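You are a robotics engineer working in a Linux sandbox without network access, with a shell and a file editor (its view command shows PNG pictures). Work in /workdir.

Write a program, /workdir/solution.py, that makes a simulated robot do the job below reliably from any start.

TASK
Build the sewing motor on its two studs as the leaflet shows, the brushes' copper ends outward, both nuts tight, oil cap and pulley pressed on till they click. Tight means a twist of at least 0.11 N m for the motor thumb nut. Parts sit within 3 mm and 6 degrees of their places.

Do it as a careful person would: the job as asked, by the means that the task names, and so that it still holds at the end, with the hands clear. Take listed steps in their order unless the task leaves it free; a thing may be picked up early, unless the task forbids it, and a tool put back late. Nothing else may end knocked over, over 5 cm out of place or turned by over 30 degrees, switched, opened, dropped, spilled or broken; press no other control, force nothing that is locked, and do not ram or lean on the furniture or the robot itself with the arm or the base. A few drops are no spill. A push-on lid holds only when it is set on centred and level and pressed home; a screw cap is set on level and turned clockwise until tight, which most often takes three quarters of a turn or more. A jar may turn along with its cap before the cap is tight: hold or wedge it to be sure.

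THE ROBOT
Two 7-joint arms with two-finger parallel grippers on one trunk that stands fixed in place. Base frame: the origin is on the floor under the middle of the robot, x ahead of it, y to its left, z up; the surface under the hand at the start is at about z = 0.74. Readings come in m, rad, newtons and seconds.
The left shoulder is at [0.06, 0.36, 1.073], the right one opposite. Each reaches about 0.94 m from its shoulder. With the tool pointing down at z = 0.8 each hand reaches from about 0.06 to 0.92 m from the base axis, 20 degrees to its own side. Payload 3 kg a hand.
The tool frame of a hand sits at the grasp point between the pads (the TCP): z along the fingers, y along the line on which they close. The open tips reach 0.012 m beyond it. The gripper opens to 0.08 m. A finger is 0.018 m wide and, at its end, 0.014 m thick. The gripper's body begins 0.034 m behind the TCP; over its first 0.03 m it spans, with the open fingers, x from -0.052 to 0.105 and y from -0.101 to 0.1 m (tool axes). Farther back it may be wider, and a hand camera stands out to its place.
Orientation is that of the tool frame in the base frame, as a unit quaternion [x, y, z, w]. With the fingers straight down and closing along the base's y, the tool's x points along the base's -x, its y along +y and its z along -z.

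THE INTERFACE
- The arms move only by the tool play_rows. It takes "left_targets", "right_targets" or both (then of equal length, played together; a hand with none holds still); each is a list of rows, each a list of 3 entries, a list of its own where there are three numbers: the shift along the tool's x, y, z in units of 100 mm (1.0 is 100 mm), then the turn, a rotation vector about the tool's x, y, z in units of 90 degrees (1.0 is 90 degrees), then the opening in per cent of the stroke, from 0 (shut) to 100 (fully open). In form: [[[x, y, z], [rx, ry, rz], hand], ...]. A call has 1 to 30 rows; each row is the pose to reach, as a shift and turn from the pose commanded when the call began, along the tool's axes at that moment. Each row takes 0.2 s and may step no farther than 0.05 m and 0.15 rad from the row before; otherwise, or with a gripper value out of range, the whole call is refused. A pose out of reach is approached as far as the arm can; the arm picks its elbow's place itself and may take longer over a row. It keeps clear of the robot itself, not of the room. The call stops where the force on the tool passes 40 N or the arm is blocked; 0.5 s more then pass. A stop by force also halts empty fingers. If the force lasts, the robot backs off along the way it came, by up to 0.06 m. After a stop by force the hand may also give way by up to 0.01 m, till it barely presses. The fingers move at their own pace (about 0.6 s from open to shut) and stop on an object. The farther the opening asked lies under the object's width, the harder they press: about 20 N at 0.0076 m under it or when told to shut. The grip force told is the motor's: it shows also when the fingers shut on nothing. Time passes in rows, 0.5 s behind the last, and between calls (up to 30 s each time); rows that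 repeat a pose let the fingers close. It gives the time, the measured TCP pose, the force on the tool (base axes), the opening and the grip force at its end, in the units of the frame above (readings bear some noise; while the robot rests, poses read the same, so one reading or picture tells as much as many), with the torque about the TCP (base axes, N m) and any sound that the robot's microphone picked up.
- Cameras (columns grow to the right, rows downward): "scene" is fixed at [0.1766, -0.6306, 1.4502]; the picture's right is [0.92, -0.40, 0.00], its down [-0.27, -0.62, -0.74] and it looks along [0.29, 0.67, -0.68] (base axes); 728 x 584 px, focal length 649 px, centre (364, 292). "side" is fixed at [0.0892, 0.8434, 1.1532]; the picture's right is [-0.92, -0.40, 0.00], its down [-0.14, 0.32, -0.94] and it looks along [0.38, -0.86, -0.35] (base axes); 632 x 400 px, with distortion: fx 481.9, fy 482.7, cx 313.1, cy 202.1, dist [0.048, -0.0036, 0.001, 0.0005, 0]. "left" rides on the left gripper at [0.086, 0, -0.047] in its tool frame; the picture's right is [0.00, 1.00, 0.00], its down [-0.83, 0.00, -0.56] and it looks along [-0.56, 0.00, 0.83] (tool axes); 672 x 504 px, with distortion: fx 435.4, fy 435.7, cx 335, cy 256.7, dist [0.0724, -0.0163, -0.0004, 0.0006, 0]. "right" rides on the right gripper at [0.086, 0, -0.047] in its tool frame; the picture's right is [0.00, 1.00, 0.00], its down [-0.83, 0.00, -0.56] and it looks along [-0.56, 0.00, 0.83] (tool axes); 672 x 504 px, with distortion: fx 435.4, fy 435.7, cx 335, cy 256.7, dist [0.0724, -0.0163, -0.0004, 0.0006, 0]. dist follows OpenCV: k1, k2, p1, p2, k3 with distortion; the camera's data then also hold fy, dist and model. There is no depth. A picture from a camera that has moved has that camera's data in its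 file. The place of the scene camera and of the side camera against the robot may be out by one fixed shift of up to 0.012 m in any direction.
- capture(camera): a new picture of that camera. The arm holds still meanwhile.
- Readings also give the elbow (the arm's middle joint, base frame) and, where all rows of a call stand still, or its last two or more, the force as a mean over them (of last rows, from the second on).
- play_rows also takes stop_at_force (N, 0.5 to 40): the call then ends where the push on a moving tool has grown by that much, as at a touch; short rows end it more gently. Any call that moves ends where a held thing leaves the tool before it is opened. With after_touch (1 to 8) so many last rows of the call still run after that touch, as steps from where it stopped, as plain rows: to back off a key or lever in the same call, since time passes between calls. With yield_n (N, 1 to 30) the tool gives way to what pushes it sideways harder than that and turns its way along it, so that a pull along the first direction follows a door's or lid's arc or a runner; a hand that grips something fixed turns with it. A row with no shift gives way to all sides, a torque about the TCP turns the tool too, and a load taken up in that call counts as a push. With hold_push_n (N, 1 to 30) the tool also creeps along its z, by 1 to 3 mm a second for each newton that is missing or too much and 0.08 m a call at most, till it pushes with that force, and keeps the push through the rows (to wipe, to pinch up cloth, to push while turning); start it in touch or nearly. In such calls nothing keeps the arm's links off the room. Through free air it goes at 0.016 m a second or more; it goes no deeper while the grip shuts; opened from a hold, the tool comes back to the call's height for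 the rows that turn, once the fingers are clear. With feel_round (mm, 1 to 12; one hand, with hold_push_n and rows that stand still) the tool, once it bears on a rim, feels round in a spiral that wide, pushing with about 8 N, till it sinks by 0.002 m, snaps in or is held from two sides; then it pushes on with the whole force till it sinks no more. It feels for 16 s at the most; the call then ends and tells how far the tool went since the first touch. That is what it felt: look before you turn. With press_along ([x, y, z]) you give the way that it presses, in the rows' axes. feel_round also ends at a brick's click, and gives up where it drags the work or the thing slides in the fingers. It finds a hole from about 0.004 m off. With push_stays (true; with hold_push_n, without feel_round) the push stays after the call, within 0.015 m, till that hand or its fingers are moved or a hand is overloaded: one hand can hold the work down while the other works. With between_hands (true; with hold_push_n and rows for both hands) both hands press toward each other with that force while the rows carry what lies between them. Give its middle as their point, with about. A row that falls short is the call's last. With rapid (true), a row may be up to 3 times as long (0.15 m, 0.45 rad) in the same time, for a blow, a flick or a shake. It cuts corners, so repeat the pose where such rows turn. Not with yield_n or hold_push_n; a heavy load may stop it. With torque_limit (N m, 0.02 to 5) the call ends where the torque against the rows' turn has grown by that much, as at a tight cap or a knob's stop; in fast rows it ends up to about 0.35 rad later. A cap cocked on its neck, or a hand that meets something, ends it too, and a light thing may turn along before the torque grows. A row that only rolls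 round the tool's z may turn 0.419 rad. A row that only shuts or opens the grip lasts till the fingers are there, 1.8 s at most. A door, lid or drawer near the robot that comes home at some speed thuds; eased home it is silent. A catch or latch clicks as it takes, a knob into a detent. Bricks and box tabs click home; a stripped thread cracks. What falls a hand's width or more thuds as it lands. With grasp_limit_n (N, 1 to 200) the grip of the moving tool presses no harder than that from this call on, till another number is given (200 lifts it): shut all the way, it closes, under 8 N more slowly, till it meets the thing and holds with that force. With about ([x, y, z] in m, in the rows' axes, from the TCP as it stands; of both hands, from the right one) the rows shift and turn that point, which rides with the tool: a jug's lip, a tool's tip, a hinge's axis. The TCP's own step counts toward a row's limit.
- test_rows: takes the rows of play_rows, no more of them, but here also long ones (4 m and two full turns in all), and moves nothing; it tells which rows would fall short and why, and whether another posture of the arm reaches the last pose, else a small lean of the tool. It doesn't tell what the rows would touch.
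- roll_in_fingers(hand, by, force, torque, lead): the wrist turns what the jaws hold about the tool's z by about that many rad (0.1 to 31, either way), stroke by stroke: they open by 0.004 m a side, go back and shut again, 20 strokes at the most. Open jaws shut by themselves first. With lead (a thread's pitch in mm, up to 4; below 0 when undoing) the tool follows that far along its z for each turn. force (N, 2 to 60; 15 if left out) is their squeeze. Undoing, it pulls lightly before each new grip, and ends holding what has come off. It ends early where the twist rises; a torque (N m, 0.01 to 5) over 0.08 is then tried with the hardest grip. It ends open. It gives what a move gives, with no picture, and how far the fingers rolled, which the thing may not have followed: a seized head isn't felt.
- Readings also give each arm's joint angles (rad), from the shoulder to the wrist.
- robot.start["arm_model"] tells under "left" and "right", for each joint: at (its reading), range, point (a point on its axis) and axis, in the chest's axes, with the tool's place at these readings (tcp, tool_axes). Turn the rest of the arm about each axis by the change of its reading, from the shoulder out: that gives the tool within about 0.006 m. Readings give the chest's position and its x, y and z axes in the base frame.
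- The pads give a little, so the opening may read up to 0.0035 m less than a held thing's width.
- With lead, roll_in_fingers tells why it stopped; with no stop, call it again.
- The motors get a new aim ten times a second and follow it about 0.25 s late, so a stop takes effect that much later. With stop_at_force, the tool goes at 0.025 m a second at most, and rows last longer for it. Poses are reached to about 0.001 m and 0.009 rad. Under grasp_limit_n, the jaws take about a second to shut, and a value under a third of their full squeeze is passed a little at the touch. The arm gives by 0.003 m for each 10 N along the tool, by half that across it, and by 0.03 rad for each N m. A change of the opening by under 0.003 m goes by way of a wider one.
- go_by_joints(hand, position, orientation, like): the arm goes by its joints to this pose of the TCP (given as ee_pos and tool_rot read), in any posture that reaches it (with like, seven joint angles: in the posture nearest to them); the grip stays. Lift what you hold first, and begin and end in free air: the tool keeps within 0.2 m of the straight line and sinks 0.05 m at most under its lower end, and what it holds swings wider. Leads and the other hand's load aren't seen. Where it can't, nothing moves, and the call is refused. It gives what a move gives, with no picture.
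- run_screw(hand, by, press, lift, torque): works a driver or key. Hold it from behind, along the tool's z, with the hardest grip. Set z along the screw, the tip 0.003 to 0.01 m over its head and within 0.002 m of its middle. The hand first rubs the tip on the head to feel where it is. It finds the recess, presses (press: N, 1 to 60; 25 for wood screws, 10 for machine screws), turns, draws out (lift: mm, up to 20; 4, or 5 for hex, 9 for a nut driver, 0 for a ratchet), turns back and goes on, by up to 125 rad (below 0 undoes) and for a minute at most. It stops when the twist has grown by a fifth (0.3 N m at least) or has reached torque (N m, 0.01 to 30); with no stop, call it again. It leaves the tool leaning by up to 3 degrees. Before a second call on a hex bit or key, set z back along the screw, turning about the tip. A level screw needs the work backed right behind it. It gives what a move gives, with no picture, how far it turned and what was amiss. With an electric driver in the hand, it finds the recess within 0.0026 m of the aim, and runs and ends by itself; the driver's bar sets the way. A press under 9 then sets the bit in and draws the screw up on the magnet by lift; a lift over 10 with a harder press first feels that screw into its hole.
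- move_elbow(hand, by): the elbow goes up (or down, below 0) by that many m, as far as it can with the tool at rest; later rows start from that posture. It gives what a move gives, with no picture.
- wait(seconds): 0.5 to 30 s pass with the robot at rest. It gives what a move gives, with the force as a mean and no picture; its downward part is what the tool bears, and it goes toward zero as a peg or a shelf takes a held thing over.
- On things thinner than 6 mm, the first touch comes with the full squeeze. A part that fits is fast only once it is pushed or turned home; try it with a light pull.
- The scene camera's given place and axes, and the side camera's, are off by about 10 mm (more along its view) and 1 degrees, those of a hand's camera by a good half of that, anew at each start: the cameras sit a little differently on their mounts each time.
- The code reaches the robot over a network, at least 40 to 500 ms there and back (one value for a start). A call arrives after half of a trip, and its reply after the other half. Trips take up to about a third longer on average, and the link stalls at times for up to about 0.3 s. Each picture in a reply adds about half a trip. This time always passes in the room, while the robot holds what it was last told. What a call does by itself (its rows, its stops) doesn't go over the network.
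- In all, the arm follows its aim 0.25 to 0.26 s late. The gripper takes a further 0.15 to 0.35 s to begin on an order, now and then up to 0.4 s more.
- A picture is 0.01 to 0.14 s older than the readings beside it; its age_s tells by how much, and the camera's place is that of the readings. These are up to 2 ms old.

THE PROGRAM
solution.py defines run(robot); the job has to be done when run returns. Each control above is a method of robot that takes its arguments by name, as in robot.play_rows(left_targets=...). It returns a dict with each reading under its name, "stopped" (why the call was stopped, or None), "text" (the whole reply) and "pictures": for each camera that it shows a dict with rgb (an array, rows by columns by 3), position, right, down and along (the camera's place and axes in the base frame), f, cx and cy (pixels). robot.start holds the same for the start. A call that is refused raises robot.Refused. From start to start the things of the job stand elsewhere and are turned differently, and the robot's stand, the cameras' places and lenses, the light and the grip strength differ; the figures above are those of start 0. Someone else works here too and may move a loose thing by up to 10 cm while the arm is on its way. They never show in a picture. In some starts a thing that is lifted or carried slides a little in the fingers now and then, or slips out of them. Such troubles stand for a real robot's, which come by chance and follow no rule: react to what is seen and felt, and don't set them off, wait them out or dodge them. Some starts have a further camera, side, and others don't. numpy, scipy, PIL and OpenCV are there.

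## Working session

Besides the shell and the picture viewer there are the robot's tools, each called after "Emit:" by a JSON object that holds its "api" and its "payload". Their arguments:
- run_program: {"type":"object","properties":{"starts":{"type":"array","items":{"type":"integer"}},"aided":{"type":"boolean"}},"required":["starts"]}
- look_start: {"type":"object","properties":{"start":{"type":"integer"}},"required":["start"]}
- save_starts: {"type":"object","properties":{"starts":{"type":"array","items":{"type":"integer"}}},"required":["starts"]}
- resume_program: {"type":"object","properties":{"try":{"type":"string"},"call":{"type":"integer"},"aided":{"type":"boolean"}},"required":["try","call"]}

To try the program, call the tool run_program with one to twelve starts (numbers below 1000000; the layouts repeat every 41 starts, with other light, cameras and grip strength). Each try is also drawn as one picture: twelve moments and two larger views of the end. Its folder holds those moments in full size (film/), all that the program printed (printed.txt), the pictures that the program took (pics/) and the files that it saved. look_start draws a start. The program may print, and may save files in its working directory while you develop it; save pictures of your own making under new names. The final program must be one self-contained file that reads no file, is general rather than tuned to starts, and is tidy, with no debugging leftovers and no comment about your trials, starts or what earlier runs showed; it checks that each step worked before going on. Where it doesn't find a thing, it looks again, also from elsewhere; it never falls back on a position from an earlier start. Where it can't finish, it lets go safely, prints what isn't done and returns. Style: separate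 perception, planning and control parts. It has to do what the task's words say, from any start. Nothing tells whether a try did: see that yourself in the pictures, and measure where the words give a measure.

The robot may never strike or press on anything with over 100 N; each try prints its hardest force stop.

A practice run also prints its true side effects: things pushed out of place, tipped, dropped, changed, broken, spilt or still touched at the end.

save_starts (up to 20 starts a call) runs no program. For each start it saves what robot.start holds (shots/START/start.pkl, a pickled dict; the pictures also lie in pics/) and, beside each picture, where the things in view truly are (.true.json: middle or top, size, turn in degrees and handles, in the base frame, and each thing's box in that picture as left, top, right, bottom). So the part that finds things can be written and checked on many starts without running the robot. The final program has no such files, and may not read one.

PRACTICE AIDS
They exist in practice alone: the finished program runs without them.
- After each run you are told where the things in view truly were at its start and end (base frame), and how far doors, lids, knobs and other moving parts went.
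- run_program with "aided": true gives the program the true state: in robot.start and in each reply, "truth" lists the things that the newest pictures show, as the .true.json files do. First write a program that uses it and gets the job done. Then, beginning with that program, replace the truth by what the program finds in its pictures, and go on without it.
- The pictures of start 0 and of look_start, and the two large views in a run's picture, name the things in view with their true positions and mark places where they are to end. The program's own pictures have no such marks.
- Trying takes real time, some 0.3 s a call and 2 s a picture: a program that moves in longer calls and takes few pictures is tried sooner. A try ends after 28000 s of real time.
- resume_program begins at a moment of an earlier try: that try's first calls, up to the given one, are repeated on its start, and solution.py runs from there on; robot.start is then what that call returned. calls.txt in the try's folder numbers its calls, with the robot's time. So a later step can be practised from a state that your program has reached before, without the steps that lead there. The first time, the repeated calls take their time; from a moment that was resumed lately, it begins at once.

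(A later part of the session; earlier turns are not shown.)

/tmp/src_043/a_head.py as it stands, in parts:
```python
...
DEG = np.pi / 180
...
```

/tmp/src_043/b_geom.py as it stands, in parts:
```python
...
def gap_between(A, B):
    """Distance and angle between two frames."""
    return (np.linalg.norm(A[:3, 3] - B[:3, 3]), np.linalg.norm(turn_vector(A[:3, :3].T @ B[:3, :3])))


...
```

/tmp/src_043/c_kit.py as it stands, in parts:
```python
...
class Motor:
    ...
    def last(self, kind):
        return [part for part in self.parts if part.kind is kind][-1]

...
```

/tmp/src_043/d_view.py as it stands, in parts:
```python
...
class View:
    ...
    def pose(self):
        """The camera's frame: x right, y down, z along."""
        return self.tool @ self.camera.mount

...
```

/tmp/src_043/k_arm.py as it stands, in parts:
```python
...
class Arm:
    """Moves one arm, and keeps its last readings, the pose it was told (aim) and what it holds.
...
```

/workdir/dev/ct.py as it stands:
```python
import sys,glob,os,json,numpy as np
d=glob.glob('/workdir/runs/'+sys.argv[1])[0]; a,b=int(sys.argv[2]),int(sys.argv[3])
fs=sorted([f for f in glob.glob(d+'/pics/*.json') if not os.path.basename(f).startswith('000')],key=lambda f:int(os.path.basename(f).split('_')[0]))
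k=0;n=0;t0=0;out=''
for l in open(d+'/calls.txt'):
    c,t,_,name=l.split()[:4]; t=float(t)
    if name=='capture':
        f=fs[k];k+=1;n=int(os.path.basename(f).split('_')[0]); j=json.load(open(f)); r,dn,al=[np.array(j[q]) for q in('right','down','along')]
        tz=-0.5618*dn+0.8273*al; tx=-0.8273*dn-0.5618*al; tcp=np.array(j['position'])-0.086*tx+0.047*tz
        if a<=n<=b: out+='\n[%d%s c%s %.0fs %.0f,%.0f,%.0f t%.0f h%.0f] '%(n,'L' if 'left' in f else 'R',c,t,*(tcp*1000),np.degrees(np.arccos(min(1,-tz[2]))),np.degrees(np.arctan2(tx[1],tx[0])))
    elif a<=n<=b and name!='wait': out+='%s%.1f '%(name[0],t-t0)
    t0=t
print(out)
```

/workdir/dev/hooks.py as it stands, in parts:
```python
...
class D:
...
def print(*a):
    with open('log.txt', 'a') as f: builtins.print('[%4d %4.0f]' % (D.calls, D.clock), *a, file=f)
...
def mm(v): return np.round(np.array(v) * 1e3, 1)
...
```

```bash
cd /workdir; cat src/a_head.py src/k_arm.py src/m_bench.py; cat dev/build.sh
```

```text
"""Builds the sewing motor on its two studs, in the order of the leaflet.

Sections: geometry (frames and part shapes), perception (pictures, finding and measuring parts),
planning (reach and clearance), control (arm moves) and the job itself.
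Lengths are in metres; the part drawings are in millimetres.
"""
import functools
import heapq
import itertools

import cv2
import numpy as np
from scipy import ndimage, optimize
from scipy.spatial.transform import Rotation

MM = 0.001
DEG = np.pi / 180
TABLE_Z = 0.740
BOARD_Z = 0.752
X, Y, Z = np.eye(3)


class Trouble(Exception):
    """A step went wrong in a way that a new attempt may cure; round place, things may no longer lie as they did."""

    def __init__(self, text, place=None):
        super().__init__(text)
        self.place = place


class Slipped(Trouble):
    """A held part has left the fingers."""


def first(options):
    return next(filter(None, options), None)


# ======================================================================================
# Control: one arm
# ======================================================================================

class Load:
    """What a hand holds: its kind, its pose in the tool frame, and the width between the pads."""

    def __init__(self, kind, in_hand, width):
        self.kind, self.shape, self.in_hand, self.width = kind, kind.shape, in_hand, width


class Arm:
    """Moves one arm, and keeps its last readings, the pose it was told (aim) and what it holds.

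    While the hand is close to something, way_out has the opening and the pose that take it clear again.
    """

    def __init__(self, robot, side):
        self.robot, self.side = robot, side
        self.chain = Chain(robot.start["arm_model"][side], np.array(robot.start["chest position"]))
        self.camera = Camera(side)
        self.load = self.way_out = None
        self.parked = False
        self.heard = ""
        self.missed, self.unreached = [], []
        self.read(robot.start)
        self.aim = self.pose
        self.opening = min(self.width, FULL_OPENING)

    def read(self, reply):
        self.pose = frame(reply[self.side + "_ee_pos"], Rotation.from_quat(reply[self.side + "_tool_rot"]).as_matrix())
        self.joints = np.array(reply[self.side + "_joint angles"])
        self.force = np.array(reply.get(self.side + "_mean force", reply[self.side + "_force"]))
        self.width = reply[self.side + "_width"]
        self.stopped = reply.get("stopped")
        self.heard += "".join(line for line in reply.get("text", "").splitlines() if line.startswith("heard"))

    def check_load(self):
        load = self.load
        if load and (self.width < 0.002 or "left the tool" in (self.stopped or "")):
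            self.grip(min(load.width + 0.004, FULL_OPENING))
            raise Slipped("the %s slipped out" % load.kind.name, self.pose[:3, 3])

    @property
    def span(self):
        """The opening to reckon with for clearance."""
        return self.width if self.load else self.opening

    @property
    def load_points(self):
        return apply(self.load.in_hand, self.load.shape.points) if self.load else None

    def play(self, rows, **options):
        """Plays rows of (pose, opening); True if they all ran."""
        base = inverse(self.aim)
        targets = [[list((base @ pose)[:3, 3] / 0.1), list(turn_vector((base @ pose)[:3, :3]) / (np.pi / 2)),
                    float(np.clip(100 * opening / FULL_OPENING, 0, 100))] for pose, opening in rows]
        path = [self.aim] + [pose for pose, _ in rows]
        try:
            self.read(self.robot.play_rows(**{self.side + "_targets": targets}, **options))
        except self.robot.Refused as refusal:
            raise Trouble("the %s arm refused a move: %s" % (self.side, refusal))
        self.aim, self.opening = rows[-1]
        self.parked = False
        if self.stopped:
            self.aim = nearest_on(path, self.pose) if "row's line" in self.stopped else self.pose
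        distance, angle = gap_between(self.aim, self.pose)
        astray = np.linalg.norm(self.force) < 4 and (distance > 0.004 or angle > 0.03)
        if astray:
            self.aim = self.pose
        self.check_load()
        return not (self.stopped or astray)

    def move(self, target, pace=0.045, rest=0, opening=None, **options):
        """Goes straight to target in rows of pace metres, then rests for some rows; True if it got there."""
        opening = self.opening if opening is None else opening
        distance, angle = gap_between(self.aim, target)
        line = line_between(self.aim, target, int(max(1, np.ceil(distance / pace), np.ceil(angle / 0.14))))
        rows = [(pose, opening) for pose in line] + [(target, opening)] * rest
        return all(self.play(rows[k:k + 30], **options) for k in range(0, len(rows), 30))

    def go(self, target, **options):
        if not self.move(target, **options) and (self.stopped or not self.move(target, **options)):
            raise Trouble("the %s arm didn't get there (%s)" % (self.side, self.stopped or "out of reach"))

    def shift(self, by, height):
        """Shifts the tool sideways by most of that, and to a height. The arm follows no step under a millimetre, hence the hop."""
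        goal = frame([*(self.aim[:2, 3] + 0.75 * by[:2]), height], self.aim[:3, :3])
        return self.play([(shifted(goal, Z * 0.0025), self.opening), (goal, self.opening)], stop_at_force=5)

    def grip(self, opening):
        if opening > 0:
            self.load = None
        self.play([(self.aim, opening)])

    def wait(self, seconds=0.5):
        self.read(self.robot.wait(seconds=seconds))
        self.check_load()

    def withdraw(self):
        """Takes the hand clear of what it was working on."""
        if self.way_out:
            opening, pose = self.way_out
            if not self.load and abs(self.opening - opening) > 1e-4:
                self.grip(opening)
            self.way_out = None
            self.move(pose, pace=0.015)

    def swing(self, pose, joints, splits=2):
        """Goes by the joints; where the robot doesn't take that, in halves, and at last in straight pieces."""
        try:
            self.read(self.robot.go_by_joints(hand=self.side, position=list(pose[:3, 3]), like=list(joints),
                                              orientation=list(Rotation.from_matrix(pose[:3, :3]).as_quat())))
        except self.robot.Refused:
            if not splits:
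                self.go(pose)
                return
            middle = (self.joints + joints) / 2
            self.swing(self.chain.tools(middle[None])[0], middle, splits - 1)
            self.swing(pose, joints, splits - 1)
            return
        self.parked = False
        self.aim = self.pose if self.stopped else pose
        self.check_load()
        if self.stopped:
            raise Trouble("the %s arm was stopped on its way (%s)" % (self.side, self.stopped))

    def travel(self, room, goal, posture, opening=None):
        """Goes to goal by a route that keeps clear of the room; empty fingers end at the given opening."""
        if opening is not None and opening < self.opening - 1e-4:
            self.grip(opening)
        pose = goal
        try:
            for pose, joints in plan_route(room, self, goal, posture):
                self.go(pose) if joints is None else self.swing(pose, joints)
        except Slipped:
            raise
        except Trouble:
            self.missed.append(goal)
            self.unreached.append(pose)
            raise
        self.unreached = []
        if opening is not None and opening > self.opening + 1e-4:
            self.grip(opening)

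    def park(self, room):
        """Swings out to its own side, where the other arm doesn't come."""
        if not self.parked:
            places = [room.parking(self.chain.side) - Y * self.chain.side * inward for inward in (0, 0.07)]
            poses = [frame(place, grip_axes(heading * DEG)) for place in places for heading in range(0, 360, 45)]
            found = first_clear(room, self, poses, 2 * (np.arange(len(poses)) // 8))
            if not found:
                raise Trouble("no place to park the %s arm" % self.side)
            self.travel(room, *found[1:])
            self.parked = True

    def look(self):
        """A picture, once the arm has come to rest."""
        self.wait()
        picture = self.robot.capture(camera=self.side)["pictures"][self.side]
        return View(picture, self.camera, self.pose[:3, 3], self.width)


# ======================================================================================
# The job: looking round
# ======================================================================================

SIDE_SLANT = 38 * DEG
SWEEP = [(-0.09, 0.33), (0.1, 0.33), (0.1, 0.11), (-0.09, 0.11)]


class Bench:
    """The two arms and what is known of the room; it takes the looks that keep this true."""

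    def __init__(self, robot):
        self.arms = [Arm(robot, side) for side in ("left", "right")]
        self.room = Room()
        self.motor = None
        self.doubted, self.refuted = [], []

    def make_way_for(self, arm):
        for other in self.arms:
            if other is not arm and self.room.board is not None:
                other.park(self.room)

    def see(self, point, distance, headings=ANY_HEADING, slant=0.0, arm=None):
        """Views of point: one, by the given arm or the one that is placed best, or none if no arm gets there."""
        for _ in range(3):
            looks = [(look[0] + 1.5 * looker.parked, looker, look[1:]) for looker in ([arm] if arm else self.arms)
                     if (look := plan_look(self.room, looker, point, distance, headings, slant))]
            if not looks:
                break
            _, looker, goal = min(looks, key=lambda look: look[0])
            try:
                self.make_way_for(looker)
                looker.travel(self.room, *goal, None if looker.load else FULL_OPENING)
                return [looker.look()]
            except Slipped:
                raise
            except Trouble as trouble:
                print(trouble)
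        return []

    def sweep(self, arm, heading=0.0, slant=0.0):
        """Views that cover the arm's half of the board and the table round it."""
        return [view for x, y in SWEEP for view in
                self.see(apply(self.room.board, [x, y * arm.chain.side, 0]), 0.33, [heading, heading + np.pi], slant, arm)]

    def circle(self, base, arm):
        """Close views of the base from four sides."""
        return [view for k in range(4) for view in
                self.see(base.middle, 0.21, [yaw_of(base.pose) + (25 + 90 * k) * DEG], CAMERA_PITCH, arm)]

    def survey(self, heading=0.0):
        """Finds the board, the base and the parts, and how the hand cameras sit."""
        room = self.room = Room()
        for arm in self.arms:
            arm.camera = Camera(arm.side)
            arm.move(at_height(arm.aim, 1.14))
        high = [view for arm in self.arms for view in
                self.see(np.array([0.52, 0.2 * arm.chain.side, BOARD_Z]), 0.54, [np.pi + heading], 8 * DEG, arm)]
        room.board = find_board(high)
        balance_colours(high)
        base = find_base(room, high) or find_base(room, [view for arm in self.arms for view in self.sweep(arm, heading + np.pi / 2)])
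        if base is None:
            raise Trouble("the motor's base isn't in sight")
        base = Part(BASE, upright([*base.pose[:2, 3], BOARD_Z], yaw_of(base.pose)))
        room.parts, wide, close = [base], [], []
        for arm in self.arms:
            wide += self.sweep(arm, heading)
            close.append(self.circle(base, arm))
            if len(close[-1]) < 2:
                raise Trouble("the %s arm doesn't get round the base" % arm.side)
            rough_mount(close[-1], base)
        calibrate(high + wide + sum(close, []), [base])
        if any(sum(edge_merit([view], base) > 0.42 for view in views) < 2 for views in close):
            raise Trouble("the views of the base don't agree")
        del close
        room.board = find_board(wide)
        balance_colours(wide)
        room.parts += find_pegged(room, wide)
        room.set_stand(room.parts[-1])
        room.leaflet = find_leaflet(high + wide, room.board)
        self.motor = Motor(base)
        room.parts += find_parts(room, wide, LOOSE, room.parts)

    def loose(self, kind=None):
        """The known parts that still have to be fitted."""
        return [part for part in self.room.parts if part.kind in PINCHES and part not in self.motor.parts and kind in (None, part.kind)]

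    def wanted(self):
        return [step.kind for step in STEPS[len(self.motor.parts) - 1:]]

    def missing(self):
        """The kinds that still have to be fitted, and of which no loose part is known."""
        wanted = self.wanted()
        for part in self.loose():
            if part.kind in wanted:
                wanted.remove(part.kind)
        return wanted

    def unconfirmed(self, views):
        """The loose parts that the views don't show. Where they should, a large one is forgotten and a small one is in doubt."""
        unseen = []
        for part in (part for part in self.loose() if not part.on_peg):
            near = seen_in(views, part.middle, part.shape.radius)
            if not near or refit(near, part, 0.003, screens_for(self.room, part)).merit < LIKELY:
                part.sure &= not near
                if near and part.shape.radius > SMALL:
                    self.room.parts.remove(part)
                else:
                    unseen.append(part)
        return unseen

    def refresh(self, views, thorough=False):
        """Finds the parts that are missing or have moved into sight; if thorough, also those that lean or lie on something."""
        room, unseen, weak = self.room, self.unconfirmed(views), []
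        for berth in room.berths:
            found = berth.kind in self.missing() and first(resight(room, view, berth) for view in seen_in(views, berth.middle))
            if found and found.merit > SURE and not any(overlap(found, part) for part in self.loose()):
                room.put_back(found)
        phantoms = [part for part in self.refuted if sum(overlap(part, other) for other in self.refuted) > 1]
        for found in find_parts(room, views, self.missing(), room.parts + phantoms, [part.kind for part in unseen]):
            gaps = {part: np.linalg.norm(part.middle - found.middle) for part in unseen if part.kind is found.kind and part in room.parts}
            if found.kind not in self.missing() and min(gaps.values(), default=np.inf) < 0.13:
                room.parts.remove(min(gaps, key=gaps.get))
            if found.kind in self.missing():
                (weak if thorough and found.merit < SURE else room.parts).append(found)
        for kind in self.missing() if thorough else ():
            rivals = [part for part in weak if part.kind is kind and part not in room.parts]
            room.parts += filter(None, [best_of(rivals + [find_tumbled(room, views, kind, room.parts + phantoms)])])

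    def examine(self, part, kinds=None):
        """Looks closely, from two or three sides, at what lies in a loose part's place, and enters that instead."""
        room, views, found = self.room, [], None
        kinds = kinds or [kind for kind in look_alikes(part.kind) if kind in self.wanted()]
        distance = 0.14 + 2 * part.shape.radius
        for count in (1, 2, 3):
            views += self.see(part.middle, distance, open_sides(room, part, distance, SIDE_SLANT, views), SIDE_SLANT)
            found = identify(room, views, kinds, part) if count > 1 else None
            if found and found.merit > SURE:
                break
        room.parts.remove(part)
        if found:
            found.sure = True
            room.parts.append(found)
        else:
            self.refuted.append(part)
            self.look_near(part.middle)

    def examined(self, kind):
        """The loose parts of a kind, after a close look at those that need one."""
        for part in self.loose(kind):
            if not part.sure and part in self.room.parts:
                self.examine(part)
        return [part for part in self.loose(kind) if part.sure]

    def examine_look_alikes(self, kind):
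        """Looks closely at the parts for which one of this kind may have been taken."""
        for other in (other for other in look_alikes(kind) if other is not kind):
            for part in self.loose(other):
                part.sure = False
            self.examined(other)

    def doubt(self, part):
        """Follows up a look from over a part that didn't bear it out; one on a peg is given three such looks."""
        self.doubted.append(part)
        if not part.on_peg and part.shape.radius < SMALL:
            self.examine(part)
        elif not part.on_peg or self.doubted.count(part) > 2:
            self.room.parts.remove(part)
            self.look_near(part.middle)

    def look_near(self, place):
        """Looks over the ground round a place where a part was last: from above, and while that leaves a doubt, from two sides."""
        point, views, known = np.array([*place[:2], BOARD_Z]), [], list(self.room.parts)
        away = np.arctan2(*(point - self.motor.base.middle)[1::-1])
        for count, (headings, slant) in enumerate(((ANY_HEADING, 0), ([away + 60 * DEG], 26), ([away - 60 * DEG], 26))):
            weak = [part for part in self.loose() if part not in known and part.merit < SURE]
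            if not views or weak or self.missing():
                views += self.see(point, 0.32, headings, slant * DEG)
                self.room.parts = [part for part in self.room.parts if part not in weak]
                self.refresh(views, count == 2)

    def look_everywhere(self, turn_number):
        """Looks over the whole bench, from other sides each time."""
        heading, slant = [(90, 0), (45, 22), (135, 22), (0, 0)][turn_number % 4]
        arms = sorted(self.arms, key=lambda arm: arm.parked)
        self.refresh([view for arm in arms for view in self.sweep(arm, heading * DEG, slant * DEG)], thorough=True)

    def find_motor(self, arm):
        """Makes sure where the motor stands, looking from farther off."""
        motor = self.motor
        for distance, bearing in ((0.26, 60), (0.36, 150), (0.36, 100)):
            headings = yaw_of(motor.base.pose) + np.array([bearing, bearing + 180]) * DEG
            for view in self.see(motor.base.middle, distance, headings, 25 * DEG, arm):
                if measure_motor(view, motor, arm.load):
                    return
                known, base = motor.base.pose, find_base(self.room, [view], self.loose() + held_part(view, arm.load))
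                if base:
                    motor.move_to(upright([*base.pose[:2, 3], BOARD_Z], yaw_of(turned_like(base, known))))
                    if measure_motor(view, motor, arm.load):
                        return
                    motor.move_to(known)
        raise Trouble("the motor isn't in sight")

    def side_views(self, arm, step):
        """Views of a step's seat from one side and then the other; a motor that isn't where it was is found again."""
        made_sure, bearings = False, [90, -90]
        while bearings:
            seat, bearing = self.motor.seat(step), bearings.pop(0)
            for view in self.see(apply(seat, step.kind.shape.middle), 0.17, [yaw_of(seat) + bearing * DEG], 35 * DEG, arm):
                yield view
                if not made_sure and not measure_motor(view, self.motor):
                    self.find_motor(arm)
                    made_sure, bearings = True, bearings + [bearing]

    def inspect(self, arm, step, view=None):
        """A step's part as it sits on the motor: as the given view shows it, or from the sides if that leaves a doubt."""
        found = []
        for view in itertools.chain(filter(None, [view]), self.side_views(arm, step)):
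            measure_motor(view, self.motor)
            found.append(measure_seated(view, self.motor, step))
            if found[-1].merit > 0.36 and self.motor.is_home(found[-1], step):
                return found[-1]
        return max(found, key=lambda part: part.merit, default=Part(step.kind, self.motor.seat(step)))
#!/bin/bash
# build.sh [dev [extra.py]] : concatenates src (and the hooks) into solution.py
cd /workdir; cat src/*.py > solution.py
if [ "$1" = dev ]; then cat dev/hooks.py $2 >> solution.py; fi
python -c "import ast;ast.parse(open('solution.py').read())" && wc -l solution.py
```

```bash
cd /workdir; cat src/n_job.py
```

```text
# ======================================================================================
# The job: taking, setting down and fitting parts
# ======================================================================================

LIGHTLY, GENTLY, FIRMLY, SNAPPING = 3, 7, 11, 26
SEATED, TIGHT, TIGHTER = 0.08, 0.115, 0.14
NUT_OPENING = 0.024
SNAP_ON = (CAP, PULLEY)
GIVE, PAD_GIVE = 0.15 * MM, 1.1 * MM
# Where a blocked part is tried next: rings of places round the first one (mm), some with a twist to either side (degrees).
PECKS = [np.r_[radius * MM * turn(Z * (radius + 2 * np.pi * (k * stride % count) / count)) @ X, Z * twist * DEG * (-1) ** k]
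         for radius, count, stride, twist in ((0.7, 5, 2, 0), (0.5, 5, 2, 0.9), (1.3, 8, 3, 0), (1.0, 7, 2, 0.9), (2.1, 11, 4, 0))
         for k in range(count)]


class Builder:
    """Works through the leaflet; faults lists what it couldn't make sure of."""

    def __init__(self, bench):
        self.bench, self.room, self.motor = bench, bench.room, bench.motor
        self.faults, self.tightened = [], set()

    def take(self, plan):
        """Picks a part up; False if a close look shows that it doesn't lie as was planned for."""
        arm, part, room = plan.arm, plan.part, self.room
        self.bench.make_way_for(arm)
        arm.travel(room, plan.pick.hover, plan.pick.posture, plan.pick.opening)
        found = resight(room, arm.look(), part)
        if found is None:
            arm.missed.append(plan.pick.hover)
            self.bench.doubt(part)
            return False
        found.pose = turned_like(found, part.pose)
        room.parts[room.parts.index(part)] = found
        distance, angle = gap_between(squared(found) @ plan.hold.tool, plan.pick.pose)
        pick = distance < 0.005 and angle < 7 * DEG and next(picks(room, arm, found, [plan.hold]), None)
        if not pick:
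            return False
        self.close_on(arm, found, pick, plan.hold)
        felt = min(look_alikes(part.kind), key=lambda kind: abs(PINCHES[kind][0].width - PAD_GIVE - arm.width))
        if felt is not part.kind and not plan.hold.askew:
            arm.withdraw()
            self.bench.examine(found, [felt])
            return False
        self.lift(arm, found, pick, plan.hold)
        return True

    def close_on(self, arm, part, pick, hold):
        """Comes down round a part and grips it."""
        part.sure = part.on_peg
        arm.move(pick.hover @ frame(Z * 0.01), opening=pick.opening)
        arm.way_out = pick.opening, pick.hover
        arm.move(pick.pose, pace=0.01, stop_at_force=GENTLY)
        arm.wait()
        if gap_between(pick.pose, arm.pose)[0] > 0.0028:
            arm.missed.append(pick.hover)
            raise Trouble("the fingers didn't get round the %s" % part.kind.name, part.middle)
        for _ in range(4):
            miss = (pick.pose - arm.pose)[:3, 3]
            if np.linalg.norm(miss[:2]) < 0.7 * MM:
                break
            arm.shift(miss, pick.pose[2, 3])
        arm.grip(0)
        if not (0.003 if hold.askew else hold.width - 0.004) < arm.width < hold.width + 0.0025:
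            arm.missed.append(pick.hover)
            raise Trouble("the grip on the %s is %.1f mm wide" % (part.kind.name, arm.width / MM), part.middle)

    def lift(self, arm, part, pick, hold):
        """Measures how a part that has been gripped sits in the hand, and takes it off the ground."""
        self.room.lift(part)
        arm.load = Load(part.kind, inverse(arm.pose) @ part.pose, arm.width)
        arm.load.in_hand = measure_gripped(arm.look(), part, hold.askew)
        arm.way_out = pick.opening, pick.hover if part.on_peg else shifted(arm.aim, Z * 0.04)
        arm.withdraw()

    def check_hold(self, arm, view, most):
        """Measures the load anew; False if it has slid in the fingers by more than most, or turned."""
        load = arm.load
        before, load.in_hand = load.in_hand, measure_load(view, load, self.motor.parts)
        distance, angle = slide_between(load.shape, before, load.in_hand)
        return distance < most and angle < 3 * DEG and abs(arm.width - load.width) < 0.0025

    def set_down(self, arm, hold=None, put=None, down=None):
        """Sets the load down as planned; without a plan, on a free spot and much as it hangs."""
        for _ in range(3):
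            put, down = (put, down) if put else plan_unloading(self.room, arm, self.motor, hold)
            arm.travel(self.room, put.hover, put.posture)
            opening, arm.load.width = put.opening, arm.width
            if self.check_hold(arm, arm.look(), 0.002):
                break
            put = None
        self.let_go(arm, down, opening)

    def let_go(self, arm, down, opening):
        """Lowers the load to about the pose down, and opens."""
        load = arm.load
        in_stand = load.kind is ARMATURE and tilt_of(down) < 50 * DEG
        mark = np.zeros(3) if in_stand else load.shape.middle
        goal = shifted(arm.aim, apply(down, mark) - apply(arm.pose @ load.in_hand, mark))
        arm.way_out = opening, shifted(goal, Z * 0.04)
        arm.go(shifted(goal, Z * 0.02))
        if not in_stand:
            arm.move(shifted(goal, Z * -0.0015), pace=0.003, stop_at_force=LIGHTLY)
        elif not self.push_home(arm, goal[2, 3], GENTLY, near=0.55 * STAND_DEPTH):
            raise Trouble("the armature didn't go into its stand")
        arm.grip(opening)
        sure = load.shape.radius > SMALL and tilt_of(down) < 0.5 * DEG
        self.room.parts.append(Part(load.kind, settled(self.room, load.shape, down), in_stand, sure))
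        arm.withdraw()

    def free_hand(self, arm):
        """Takes a hand clear and sets down what it holds: straight below, if it gets to no better place."""
        arm.withdraw()
        try:
            if arm.load:
                self.set_down(arm)
        except Trouble:
            down = arm.load and plan_lowering(self.room, arm)
            if down is None:
                raise
            self.let_go(arm, down, min(arm.width + 0.006, FULL_OPENING))

    def stroke(self, plan, force):
        """Makes the moves of a push, with no more than that force."""
        arm, start = plan.arm, plan.start
        self.bench.make_way_for(arm)
        arm.travel(self.room, start.hover, start.posture, start.opening)
        arm.way_out = start.opening, start.hover
        arm.missed.append(start.hover)
        if arm.move(start.pose, pace=0.005, stop_at_force=GENTLY):
            self.motor.was_pushed |= plan.part.kind is BASE
            arm.move(shifted(start.pose, plan.way), pace=0.0025, stop_at_force=force)
            arm.move(start.pose, pace=0.015, stop_at_force=GENTLY)
        arm.withdraw()

    def push_along(self, plan):
        """Pushes a loose part or the motor along the ground, and looks where it has got to."""
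        arm, part = plan.arm, plan.part
        self.stroke(plan, SNAPPING if part.kind is BASE else LIGHTLY)
        if part.kind is BASE:
            self.bench.find_motor(arm)
        else:
            self.room.parts.remove(part)
        self.bench.look_near(part.middle + plan.way)

    @staticmethod
    def push_home(arm, height, force, deeper=0.0015, near=0.002):
        """Lowers the load till the tool is near height; True if it gets there. Where it is blocked, it pecks round about."""
        centre, least, pecks = arm.aim, np.inf, iter(PECKS)
        for _ in range(len(PECKS) + 12):
            arm.move(at_height(arm.aim, height - deeper), pace=0.005, stop_at_force=force)
            short = arm.pose[2, 3] - height
            if short < near:
                return True
            if short < least - 0.001:
                centre, least, pecks = shifted(arm.aim, GIVE * arm.force), short, iter(PECKS)
            peck, above = next(pecks, None), arm.pose[2, 3] + 0.002
            if peck is None:
                break
            arm.play([(at_height(pose, above), arm.opening) for pose in (arm.aim, nudged(centre, peck))])
        return False

    def sight_motor(self, arm, step):
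        """Looks at the load and the motor together: the shift that brings the load over its way in, and whether the base was clear to see."""
        view = arm.look()
        if not self.check_hold(arm, view, 3.5 * step.play):
            raise Trouble("the %s has slid in the fingers" % step.name)
        seen = measure_motor(view, self.motor, arm.load)
        if step.kind is BRUSH:
            measure_plate(view, self.motor, arm.load)
        if step.over_shaft and (view.tool @ arm.load.in_hand)[2, 3] > step.entry + 0.015:
            measure_shaft(view, self.motor, arm.load)
        return (self.motor.way_in(step)[:3, 3] - (view.tool @ arm.load.in_hand)[:3, 3]) * [1, 1, 0], seen

    def line_up(self, arm, step):
        """Brings the load to just over its way in; gives the opening that will free it."""
        for made_sure in (False, True):
            half, seat = plan_seating(self.room, arm, self.motor, step)
            arm.travel(self.room, seat.hover, seat.posture)
            miss, seen = self.sight_motor(arm, step)
            if made_sure or (seen and np.linalg.norm(miss) < 0.015):
                break
            self.bench.find_motor(arm)
        heading = wrap(yaw_of(self.motor.way_in(step)) + half * np.pi - yaw_of(arm.aim))
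        over = nudged(arm.aim, np.r_[miss, Z * heading])
        arm.go(over)
        arm.way_out = seat.opening, over
        height = max(step.entry + 0.003 + arm.load.in_hand[2, 3], LOWEST_BETWEEN_STUDS)
        low = self.push_home(arm, height, GENTLY, 0)
        for tries in range(14 if low else 0):
            miss = self.sight_motor(arm, step)[0]
            if low and np.linalg.norm(miss) < step.play * (1 + tries / 10):
                return seat.opening
            low = arm.shift(miss, height)
        arm.missed.append(seat.hover)
        raise Trouble("the %s can't be lined up" % step.name)

    def insert(self, arm, step):
        """Brings the load home from just over its way in; True if the hand has felt it arrive, False if it has to drop the rest."""
        hang = arm.load.in_hand[2, 3]
        height = self.motor.seat(step)[2, 3] + hang
        if step.kind in SNAP_ON:
            arrived = self.push_home(arm, height + 0.003, FIRMLY, 0)
            if arrived:
                arm.move(at_height(arm.aim, height - 0.007), pace=0.002, stop_at_force=SNAPPING)
        elif step.kind is NUT:
            arrived = self.push_home(arm, height + 0.0045, 5)
            if arrived:
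                self.screw_down(arm, step)
        elif arm.aim[2, 3] > LOWEST_BETWEEN_STUDS + 0.001:
            if step.over_shaft and self.push_home(arm, step.entry + hang - 0.006, FIRMLY, 0):
                arm.move(shifted(arm.aim, (self.motor.seat(step) - self.motor.way_in(step))[:3, 3]), stop_at_force=GENTLY)
            arrived = self.push_home(arm, max(height, LOWEST_BETWEEN_STUDS + 0.0015), FIRMLY)
        else:
            return False
        if not arrived:
            raise Trouble("the %s didn't go in" % step.name)
        return True

    def screw_down(self, arm, step):
        """Runs a nut that stands on its stud down stroke by stroke till it is seated, and twists it tight."""
        arm.grip(NUT_OPENING)
        view = arm.look()
        measure_motor(view, self.motor)
        seat = self.motor.seat(step)
        miss = (seat - view.tool)[:3, 3] + Z * (step.tips + FINGER_TIP)
        middle = nudged(arm.aim, np.r_[miss, Z * wrap(yaw_of(seat) - yaw_of(arm.aim), np.pi)])
        start = middle @ upright((0, 0, 0), -STROKE / 2)

        def stopped_by(twist, angle=STROKE, pace=10 * DEG):
            """Grips the nut anew and turns it by one stroke, by pace a row; True if it resists with that twist."""
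            centred = nearest_on([start, start @ upright((0, 0, 0), STROKE)], arm.aim)
            arm.play([(pose, NUT_OPENING) for pose in (arm.aim, centred, *line_between(centred, start, 5), start)] + [(start, 0)])
            if not 0.012 < arm.width < 0.021:
                raise Slipped("the fingers lost the %s" % step.name, middle[:3, 3])
            turned = line_between(arm.aim, start @ upright(Z * 0.0008, angle), round(angle / pace))
            return not arm.play([(pose, 0) for pose in turned], torque_limit=twist)

        seated = any(stopped_by(SEATED) and stopped_by(SEATED, 40 * DEG, 4 * DEG) for _ in range(50))
        if seated and (sum(stopped_by(TIGHTER, 40 * DEG, 2 * DEG) for _ in range(3)) > 1 or stopped_by(TIGHT, 40 * DEG, 2 * DEG)):
            self.tightened.add(step)
        arm.grip(NUT_OPENING)
        arm.move(middle)

    def drive_home(self, arm, step):
        """Goes back to a part of the motor: to screw a nut down, or to press on any other part with the fingertips."""
        opening, tips = (NUT_OPENING + 0.004, step.tips) if step.kind is NUT else (step.straddle, 0)
        planned, seat = self.motor.seat(step), plan_seating(self.room, arm, self.motor, step)[1]
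        arm.travel(self.room, seat.hover, seat.posture, opening)
        measure_motor(arm.look(), self.motor)
        over = shifted(arm.aim, (self.motor.way_in(step) - planned)[:3, 3] * [1, 1, 0])
        arm.go(over)
        arm.way_out = opening, over
        height = max(planned[2, 3] + tips + FINGER_TIP, LOWEST_BETWEEN_STUDS)
        force = SNAPPING if step.kind in SNAP_ON else FIRMLY
        if arm.move(at_height(over, height), pace=0.005, stop_at_force=force) and step.kind is NUT:
            self.screw_down(arm, step)

    def is_fast(self, arm, step):
        """Whether a nut has been felt to be tight, or a part that snaps on has been heard to; the others only rest in place."""
        return step in self.tightened if step.kind is NUT else step.kind not in SNAP_ON or "snap" in arm.heard

    def fit(self, arm, step):
        """Puts the load on the motor, and makes sure that it sits in its place."""
        view, felt, place, arm.heard = None, False, self.motor.base.middle, ""
        try:
            opening = self.line_up(arm, step)
            felt = self.insert(arm, step)
            arm.grip(0.021 if step.kind is BRUSH else min(opening, arm.width + 0.009))
            arm.way_out = arm.opening, arm.way_out[1]
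            arm.move(shifted(arm.aim, Z * min(0.045, arm.way_out[1][2, 3] - arm.aim[2, 3])), pace=0.015)
            view = arm.look()
        except Trouble as trouble:
            if arm.load or np.linalg.norm((arm.pose[:3, 3] - place)[:2]) > 0.05:
                raise
            print("%s: %s" % (step.name, trouble))
        arm.withdraw()
        for pressed in range(3):
            part = self.bench.inspect(arm, step, view)
            if part.merit < (0.12 if felt else LIKELY):
                raise Trouble("the %s isn't in its place" % step.name, place)
            home = self.motor.is_home(part, step) and self.is_fast(arm, step)
            if home or pressed == 2:
                break
            view = None
            try:
                if step.may_cock:
                    self.stroke(plan_stroking(self.room, arm, self.motor, step, part), GENTLY)
                else:
                    self.drive_home(arm, step)
            except Trouble as trouble:
                print("%s: %s" % (step.name, trouble))
            arm.withdraw()
        if not home:
            self.faults.append("the %s doesn't seem to be home%s" % (step.name, " and tight" * (step.kind is NUT)))
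        elif step.kind is SHIELD:
            self.faults.clear()  # It comes home only when all under it has settled.
        self.motor.parts.append(part)
        self.room.parts.append(part)

    def transfer(self, plan, step=None):
        """Carries out a plan; True if that has fitted the step's part."""
        if isinstance(plan, Push):
            self.push_along(plan)
        elif not plan.part.sure:
            self.bench.examine(plan.part)
        elif self.take(plan):
            if not plan.put:
                self.fit(plan.arm, step)
                return True
            self.set_down(plan.arm, plan.hold, plan.put, plan.down)
        return False

    def uncover(self, kind):
        """Moves a large part elsewhere (the armature: into its stand), and looks where it lay."""
        for part in self.bench.examined(kind):
            plan = None if part.on_peg else plan_shift(self.room, self.bench.arms, self.motor, part, kind is ARMATURE)
            if plan:
                self.transfer(plan)
                self.bench.look_near(part.middle)

    def searches(self, missing):
        """Ways to find a part of a missing kind, in the order in which to try them."""
        alikes = functools.partial(self.bench.examine_look_alikes, missing)
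        looks = [functools.partial(self.bench.look_everywhere, turn_number) for turn_number in range(4)]
        moves = [functools.partial(self.uncover, kind) for kind in (ARMATURE, SHIELD, PLATE, FIELD)]
        return iter([alikes, looks[0], moves[0], *looks[1:3], *moves[1:], looks[3]])

    def recover(self, trouble):
        """Frees the hands after a trouble, and looks at what it may have changed."""
        for arm in self.bench.arms:
            self.free_hand(arm)
        if trouble.place is not None:
            self.bench.look_near(trouble.place)

    def complete(self, step):
        """Tries till a step is done; False if it can't be."""
        trouble, told, searches = None, [], self.searches(step.kind)
        for _ in range(40):
            try:
                if trouble:
                    self.recover(trouble)
                    trouble = None
                if self.bench.loose(step.kind):
                    if self.attempt(step):
                        return True
                elif search := next(searches, None):
                    search()
                else:
                    print("%s: it isn't to be found" % step.name)
                    break
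            except Trouble as error:
                print("%s: %s" % (step.name, error))
                trouble = error
                told.append(str(error))
                if told.count(told[-1]) > 5:
                    break
        return False

    def attempt(self, step):
        """One move towards fitting a step's part; True if it is then fitted."""
        parts = self.bench.examined(step.kind)
        return bool(parts) and self.transfer(plan_step(self.room, self.bench.arms, self.motor, step, parts), step)

    def clear_away(self):
        """Sets down what the hands still hold, and takes them clear of the work."""
        for arm in sorted(self.bench.arms, key=lambda arm: arm.parked):
            for _ in range(3):
                try:
                    self.free_hand(arm)
                    arm.park(self.room)
                except Trouble as trouble:
                    print(trouble)


def build(bench):
    """Fits the parts that are still missing, and tells what is left undone."""
    builder = Builder(bench)
    try:
        for step in STEPS[len(bench.motor.parts) - 1:]:
            if not builder.complete(step):
                break
    finally:
        builder.clear_away()
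        undone = builder.faults + ["the %s isn't fitted" % step.name for step in STEPS[len(bench.motor.parts) - 1:]]
        print("Not done: " + "; ".join(undone) if undone else "The motor is built.")


def run(robot):
    bench = Bench(robot)
    for heading in (0, 90, 45):
        try:
            bench.survey(heading * DEG)
        except Trouble as trouble:
            print(trouble)
        else:
            return build(bench)
    print("Not done: nothing is fitted, since the board and the motor's base weren't found.")
```

```bash
cd /workdir; cat dev/hooks.py; nproc; ls -la --time-style=full-iso runs/043_start*/calls.txt runs/043_start*/solution.py | awk '{print $7, $9}' | sort | head -30; tail -n1 runs/043_start*/calls.txt | grep -v "^$" | paste - -
```

```text
# ---------------------------------------------------------------- development hooks
import pickle, time, os, traceback, sys, builtins
cv2.setNumThreads(1)
np.set_printoptions(precision=2, suppress=True, linewidth=220)
G = globals()
class D:
    calls = 0; clock = 0; truth = []; looks = 0; tag = ''; bench = None; last = None; t0 = time.time(); limit = 6000
def print(*a):
    with open('log.txt', 'a') as f: builtins.print('[%4d %4.0f]' % (D.calls, D.clock), *a, file=f)
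def _named():
    out = {}
    for k, v in G.items():
        if isinstance(v, type) and v.__module__ == D.__module__: out[k] = v
        if isinstance(v, Kind):
            out[k] = v; out[k + '.shape'] = v.shape
        if k in ('UP', 'DOWN', 'ON_X', 'ON_X_TOO', 'ON_Y'): out[k] = v
    return out
def dump(obj, path):
    ids = {id(v): k for k, v in _named().items()}
    class P(pickle.Pickler):
        def persistent_id(s, o): return 'robot' if isinstance(o, Spy) else ids.get(id(o))
    with open(path, 'wb') as f: P(f).dump(obj)
def undump(path, robot=None):
    names = dict(_named(), robot=robot)
    class U(pickle.Unpickler):
        def persistent_load(s, k): return names[k]
    return U(open(path, 'rb')).load()
class Spy:
    def __init__(s, r): s.r = r; s.start = r.start; s.Refused = r.Refused
    def __getattr__(s, n):
        f = getattr(s.r, n)
        def g(**k):
            D.calls += 1
            if time.time() - D.t0 > D.limit: print('REAL TIME OUT'); raise SystemExit
            try: r = f(**k)
            except s.Refused as e:
                print('REFUSED', n, e, {a: np.array(b) for a, b in k.items() if a in ('position', 'orientation', 'like')}); raise
            D.clock = r.get('clock', D.clock)
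            if 'left_width' in r: D.last = r
            if r.get('truth'): D.truth = r['truth']
            extra = [l for l in r['text'].split('\n') if l and not l.startswith(('stops so far', 'left', 'right', 'chest', 'clock', 'stopped', 'truth', 'taken', 'head pan')) and n != 'capture']
            h = k.get('hand') or ('left' if 'left_targets' in k else 'right')
            if 'torque_limit' in k:
                if r.get('stopped') or k['torque_limit'] > 0.08 or len(k[h + '_targets']) != 10:
                    print('    ~ limit %.3f rows %d' % (k['torque_limit'], len(k[h + '_targets'])), (r.get('stopped') or 'ran')[:18], 'w%.1f' % (1e3 * r[h + '_width']), 'g%.1f' % r[h + '_grasp_force'], 'T', np.array(r[h + '_wrist_torque']), 'F', np.array(r[h + '_force']), *extra, [(mm(t['centre'])[2], t.get('yaw')) for t in D.truth if 'nut' in t['name'] and np.linalg.norm(np.array(t['centre']) - r[h + '_ee_pos']) < 0.03])
            elif r.get('stopped') or extra:
                print('    .', n, 'z%.1f' % (1e3 * (r[h + '_ee_pos'][2] - BOARD_Z)), 'F', np.array(r[h + '_force']), 'T', np.array(r[h + '_wrist_torque']), (r.get('stopped') or '')[:150].replace('the commanded pose now', '').replace('the force on the tool changed by as much as was asked', 'FORCE')[:110], *extra)
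            return r
        return g
def wrapf(owner, name, before=None, after=None):
    f = owner[name] if isinstance(owner, dict) else getattr(owner, name)
    def g(*a, **k):
        if before: before(*a, **k)
        r = f(*a, **k)
        if after: after(r, *a, **k)
        return r
    owner.__setitem__(name, g) if isinstance(owner, dict) else setattr(owner, name, g)
def mm(v): return np.round(np.array(v) * 1e3, 1)
def lean(T): return np.arctan2(T[2, 0], -T[2, 2]) / DEG
def terr(part):
    key = {'thumb nut': 'nut', 'upper shield': 'upper end', 'motor base': 'lower end', 'oil wick': 'wick'}.get(part.kind.name, part.kind.name)
    c = [t for t in D.truth if key in t['name']]
    if not c: return ''
    t = min(c, key=lambda t: np.linalg.norm(t['centre'] - part.middle))
    return 'truth-%s tilt%d' % (mm(t['centre'] - part.middle), t['tilt'])
def desc(p): return 'None' if p is None else '%s at %s tilt %.0f yaw %.0f m%.2f %s' % (p.kind.name, mm(p.middle - Z * BOARD_Z), tilt_of(p.pose) / DEG, yaw_of(p.pose) / DEG, p.merit, terr(p))
def saved_look(v, arm):
    D.looks += 1; os.makedirs('looks', exist_ok=True)
    b = D.bench
    dump(dict(png=cv2.imencode('.png', v.rgb)[1], f={k: x for k, x in v.__dict__.items() if k not in ('rgb', 'usable')}, load=arm.load, room=b.room, motor=b.motor, truth=D.truth, tag=D.tag, aim=arm.aim), 'looks/%04d.pkl' % D.calls)
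wrapf(Arm, 'look', after=saved_look)
wrapf(Bench, '__init__', before=lambda s, r: setattr(D, 'bench', s))
wrapf(Bench, 'survey', after=lambda r, s, *a: [print('  found', desc(p)) for p in s.room.parts if not p.on_peg])
wrapf(Bench, 'refresh', before=lambda s, v, *a, **k: setattr(D, 'before', s.loose()), after=lambda r, s, v, *a, **k: print('  refresh', len(v), 'views:', 'missing', [k.name for k in s.missing()], 'new', [desc(p) for p in s.loose() if p not in D.before]))
def at_attempt(s, step):
    D.tag = step.name; os.makedirs('state', exist_ok=True); dump(s.bench, 'state/%d.pkl' % D.calls); print('==', step.name, 'real %.0f' % (time.time() - D.t0))
wrapf(Builder, 'attempt', before=at_attempt)
wrapf(G, 'plan_step', after=lambda p, *a: print('  PUSH', p.arm.side, desc(p.part), 'by', mm(p.way), 'lean %.0f roll %.0f c%.1f' % (lean(p.start.pose), np.arcsin(p.start.pose[2, 1]) / DEG, p.start.cost)) if isinstance(p, Push) else print('  plan', p.arm.side, p.part.kind.name, 'lean %.0f head %.0f c%.1f open+%.0f' % (lean(p.pick.pose), yaw_of(p.pick.pose) / DEG, p.pick.cost, 1e3 * (p.pick.opening - p.hold.width)), 'SKEW' * p.hold.askew, 'PUT lean %.0f tilt %.0f at %s' % (lean(p.put.pose), tilt_of(p.down) / DEG, mm(p.down[:2, 3])) if p.put else ''))
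wrapf(Bench, 'examine', before=lambda s, p, *a: print('  > examine', desc(p), [k.name for x in a for k in x]))
wrapf(G, 'identify', after=lambda r, room, v, k, p: print('  identify', len(v), desc(r), 'TUMBLED' * (r is not None and not isinstance(r, Sighting)), 'moved', mm(r.middle - p.middle) if r else ''))
wrapf(G, 'resight', after=lambda r, room, v, p, *a: print('  resight', desc(r), 'moved', mm(r.middle - p.middle) if r else ''))
wrapf(G, 'measure_gripped', after=lambda r, v, p, *a: print('  gripped w%.1f' % (v.opening * 1e3), 'in hand', mm(r[:3, 3]), 'vs', mm((inverse(v.tool) @ p.pose)[:3, 3]), 'm%.2f' % edge_merit([v], Part(p.kind, v.tool @ r)), 'grip', D.last[v.camera.side + '_grasp_force'], terr(Part(p.kind, v.tool @ r))))
wrapf(G, 'measure_load', after=lambda r, v, l, sc=(): print('  load m%.2f' % edge_merit([v], Part(l.kind, v.tool @ r), sc), 'w%.1f' % (v.opening * 1e3), '' if r is l.in_hand else 'SLID %s %.1f deg' % (mm(apply(r, l.shape.middle) - apply(l.in_hand, l.shape.middle)), slide_between(l.shape, r, l.in_hand)[1] / DEG), terr(Part(l.kind, v.tool @ r))))
wrapf(Builder, 'sight_motor', after=lambda r, s, arm, st: print('  miss(tool)', mm(r[0] @ arm.aim[:3, :3])[:2], 'z%.1f' % mm(arm.pose[2, 3] - BOARD_Z), 'pose-aim', mm((arm.pose - arm.aim)[:3, 3] @ arm.aim[:3, :3]), 'base', mm(s.motor.base.pose[:2, 3]), '%.2f' % (yaw_of(s.motor.base.pose) / DEG), 'm%.2f' % D.base_merit, '' if r[1] else 'UNSEEN', 'F', arm.force))
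def _base_merit(r, v, m, load=None): D.base_merit = edge_merit([v], m.base, [p for p in m.parts[1:] if p.shape.radius > 0.016] + held_part(v, load))
wrapf(G, 'measure_motor', after=_base_merit)
for n in ('find_motor', 'look_near', 'look_everywhere', 'doubt', 'examine_look_alikes'): wrapf(Bench, n, before=lambda *a, n=n: print('  >', n))
for n in ('drive_home', 'screw_down', 'uncover', 'set_down', 'let_go'): wrapf(Builder, n, before=lambda *a, n=n: print('  >', n))
def guarded(owner, name):
    f = getattr(owner, name)
    def g(*a, **k):
        try: return f(*a, **k)
        except Trouble: raise
        except Exception:
            print('BUG', traceback.format_exc()); raise Trouble('bug')
    setattr(owner, name, g)
for n in ('attempt', 'recover', 'uncover'): guarded(Builder, n)
guarded(Bench, 'look_everywhere'); guarded(Bench, 'examine_look_alikes')
def _push(arm, height, *a, f=Builder.push_home, **k):
    n = D.calls; r = f(arm, height, *a, **k); print('  pushed', r, 'in', D.calls - n, 'short %.1f' % mm(arm.pose[2, 3] - height), 'F', arm.force); return r
Builder.push_home = staticmethod(_push)
wrapf(G, 'measure_seated', after=lambda r, v, m, st: print('  seated', desc(r), 'off', mm(r.pose[:3, 3] - m.seat(st)[:3, 3])))
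_run = run
def run(robot):
    t0 = time.time(); spy = Spy(robot)
    try:
        if robot.start['clock'] > 0:
            d, n = open('/workdir/dev/resume.txt').read().split()[:2]
            D.calls = int(n); D.bench = bench = undump('/workdir/runs/%s/state/%s.pkl' % (d, n), spy)
            bench.motor.__dict__.setdefault('was_pushed', False)
            if 'experiment' in G: experiment(bench)
            else: build(bench)
        else: _run(spy)
    except (Exception, SystemExit): print(traceback.format_exc())
    print('END real %.0f cpu %.0f' % (time.time() - t0, time.process_time()))
    try: final_looks(spy)
    except (Exception, SystemExit): print(traceback.format_exc())
    builtins.print(open('log.txt').read().split('] END')[0].split('\n')[-2][:150])
def final_looks(spy):
    D.limit += 600
    if not spy.start.get('truth'): return
    seen = {}
    for c in spy.start['pictures']:
        for t in spy.capture(camera=c).get('truth', []): seen[t['name'], tuple(t['centre'])] = t
    b = D.bench.motor.base.pose
    for t in sorted(seen.values(), key=lambda t: t['centre'][2]): print('  true', t['name'], mm(apply(inverse(b), t['centre'])), 'tilt', t['tilt'], 'yaw %.0f' % wrap(t['yaw'] - yaw_of(b) / DEG, 360))
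2
00:00:00.000000000 runs/043_start369/calls.txt
00:00:00.000000000 runs/043_start374/calls.txt
00:00:00.000000000 runs/043_start380/calls.txt
00:00:00.000000000 runs/043_start384/calls.txt
00:00:00.000000000 runs/043_start387/calls.txt
00:00:00.000000000 runs/043_start389/calls.txt
00:00:00.000000000 runs/043_start390/calls.txt
00:00:00.000000000 runs/043_start391/calls.txt
00:00:00.000000000 runs/043_start394/calls.txt
00:00:00.000000000 runs/043_start402/calls.txt
00:00:00.000000000 runs/043_start404/calls.txt
00:00:00.000000000 runs/043_start405/calls.txt
17:27:27.868986670 runs/043_start374/solution.py
17:27:28.705239850 runs/043_start404/solution.py
17:27:29.290014235 runs/043_start402/solution.py
17:27:29.453038085 runs/043_start369/solution.py
17:28:07.677707307 runs/043_start390/solution.py
17:28:09.598615822 runs/043_start387/solution.py
17:28:09.801911060 runs/043_start391/solution.py
17:28:11.613370212 runs/043_start389/solution.py
17:28:52.006821715 runs/043_start405/solution.py
17:28:53.572241111 runs/043_start380/solution.py
17:28:54.075388361 runs/043_start384/solution.py
17:28:54.685463715 runs/043_start394/solution.py
==> runs/043_start369/calls.txt <==	908 1355.6 s go_by_joints
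==> runs/043_start374/calls.txt <==	1249 1862.7 s go_by_joints
==> runs/043_start380/calls.txt <==	1087 1814.3 s go_by_joints
==> runs/043_start384/calls.txt <==	892 1291.3 s go_by_joints
==> runs/043_start387/calls.txt <==	968 1407.0 s go_by_joints
==> runs/043_start389/calls.txt <==	970 1349.6 s go_by_joints
==> runs/043_start390/calls.txt <==	942 1558.8 s go_by_joints
==> runs/043_start391/calls.txt <==	960 1726.5 s go_by_joints
==> runs/043_start394/calls.txt <==	906 1370.2 s go_by_joints
==> runs/043_start402/calls.txt <==	918 1652.9 s go_by_joints
==> runs/043_start404/calls.txt <==	826 1191.7 s go_by_joints
==> runs/043_start405/calls.txt <==	1007 1789.3 s go_by_joints
```

```bash
cd /workdir; ls runs/043_start394/pics | tail -3; ls runs/043_start394/pics/*.png | wc -l; python dev/ct.py 043_start394 85 140; python dev/ct.py 043_start404 85 140
```

```text
958_right.png
964_right.json
964_right.png
173

[88R c73 106s 462,273,845 t4 h-60] g3.8 
[92R c76 112s 448,281,845 t4 h-180] p1.7 g1.0 
[96R c80 115s 459,281,825 t0 h180] p0.9 p2.2 p1.2 
[103R c86 122s 459,280,775 t0 h180] p1.2 p1.0 g3.4 
[109R c91 129s 633,38,948 t0 h-93] p0.9 p6.2 
[114R c95 137s 633,38,812 t1 h-93] p1.4 p1.4 
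[118R c99 141s 635,38,857 t0 h-93] p2.0 g1.8 p1.2 
[124R c104 147s 429,177,823 t0 h-71] p0.9 p2.2 p1.0 p1.4 
[132R c111 155s 430,176,774 t0 h-71] p1.4 p0.8 g1.6 
[137R c116 160s 633,38,940 t0 h-93] g2.6 p0.9 

[85R c70 102s 437,217,845 t4 h-120] g3.7 
[88R c73 107s 451,226,845 t4 h-0] p1.7 g1.9 
[93R c77 112s 446,44,825 t0 h-15] p0.8 p2.2 p1.2 
[100R c83 118s 445,44,774 t0 h-15] p1.2 p1.2 g2.4 
[106R c88 124s 340,19,947 t1 h-80] p0.9 p6.2 
[111R c92 132s 340,18,811 t0 h-81] p1.4 p1.3 
[115R c96 136s 339,19,856 t0 h-81] p2.0 g3.2 p0.8 p1.5 
[122R c102 145s 307,13,911 t0 h-171] p1.7 p0.8 g1.6 p1.2 
[129R c108 151s 381,-196,824 t1 h162] p0.8 p2.2 p1.1 
[136R c114 158s 381,-196,773 t0 h162] p1.5 p1.2 g2.9 
```

```bash
cd /workdir; cat > dev/extra_diag.py <<'EOF'

_play = Arm.play
def _diag_play(arm, rows, **k):
    t0 = D.clock
    try:
        return _play(arm, rows, **k)
    finally:
        names = [f.name for f in traceback.extract_stack() if f.name not in ('g', '<module>', '_diag_play', '<genexpr>')]
        if arm.stopped and 'as was asked' not in arm.stopped and 'torque_limit' not in k:
            print('    !! STOP', arm.stopped, '|', '>'.join(names[-6:]), k, 'pos', mm(arm.pose[:3, 3]), 'F', arm.force)
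        if 'stopped_by' in names:
            r = D.last
            print('    nut', 'turn' if k else 'back', 'dt%.1f' % (D.clock - t0), 'd', mm((arm.pose - rows[-1][0])[:3, 3]), 'ang%.2f' % (gap_between(arm.pose, rows[-1][0])[1] / DEG), 'w%.1f' % (arm.width * 1e3), 'F', arm.force, 'T', np.array(r[arm.side + '_wrist_torque']), 'J', arm.joints, (arm.stopped or '')[:40])
        s = [l for l in D.last['text'].split('\n') if l.startswith('stops so far')]
        if s and s[0] != getattr(D, 'stops', None):
            D.stops = s[0]; print('    ##', s[0], '>'.join(names[-4:]))
Arm.play = _diag_play
D.limit = 1500
EOF
bash dev/build.sh dev dev/extra_diag.py
```

```text
3134 solution.py
```

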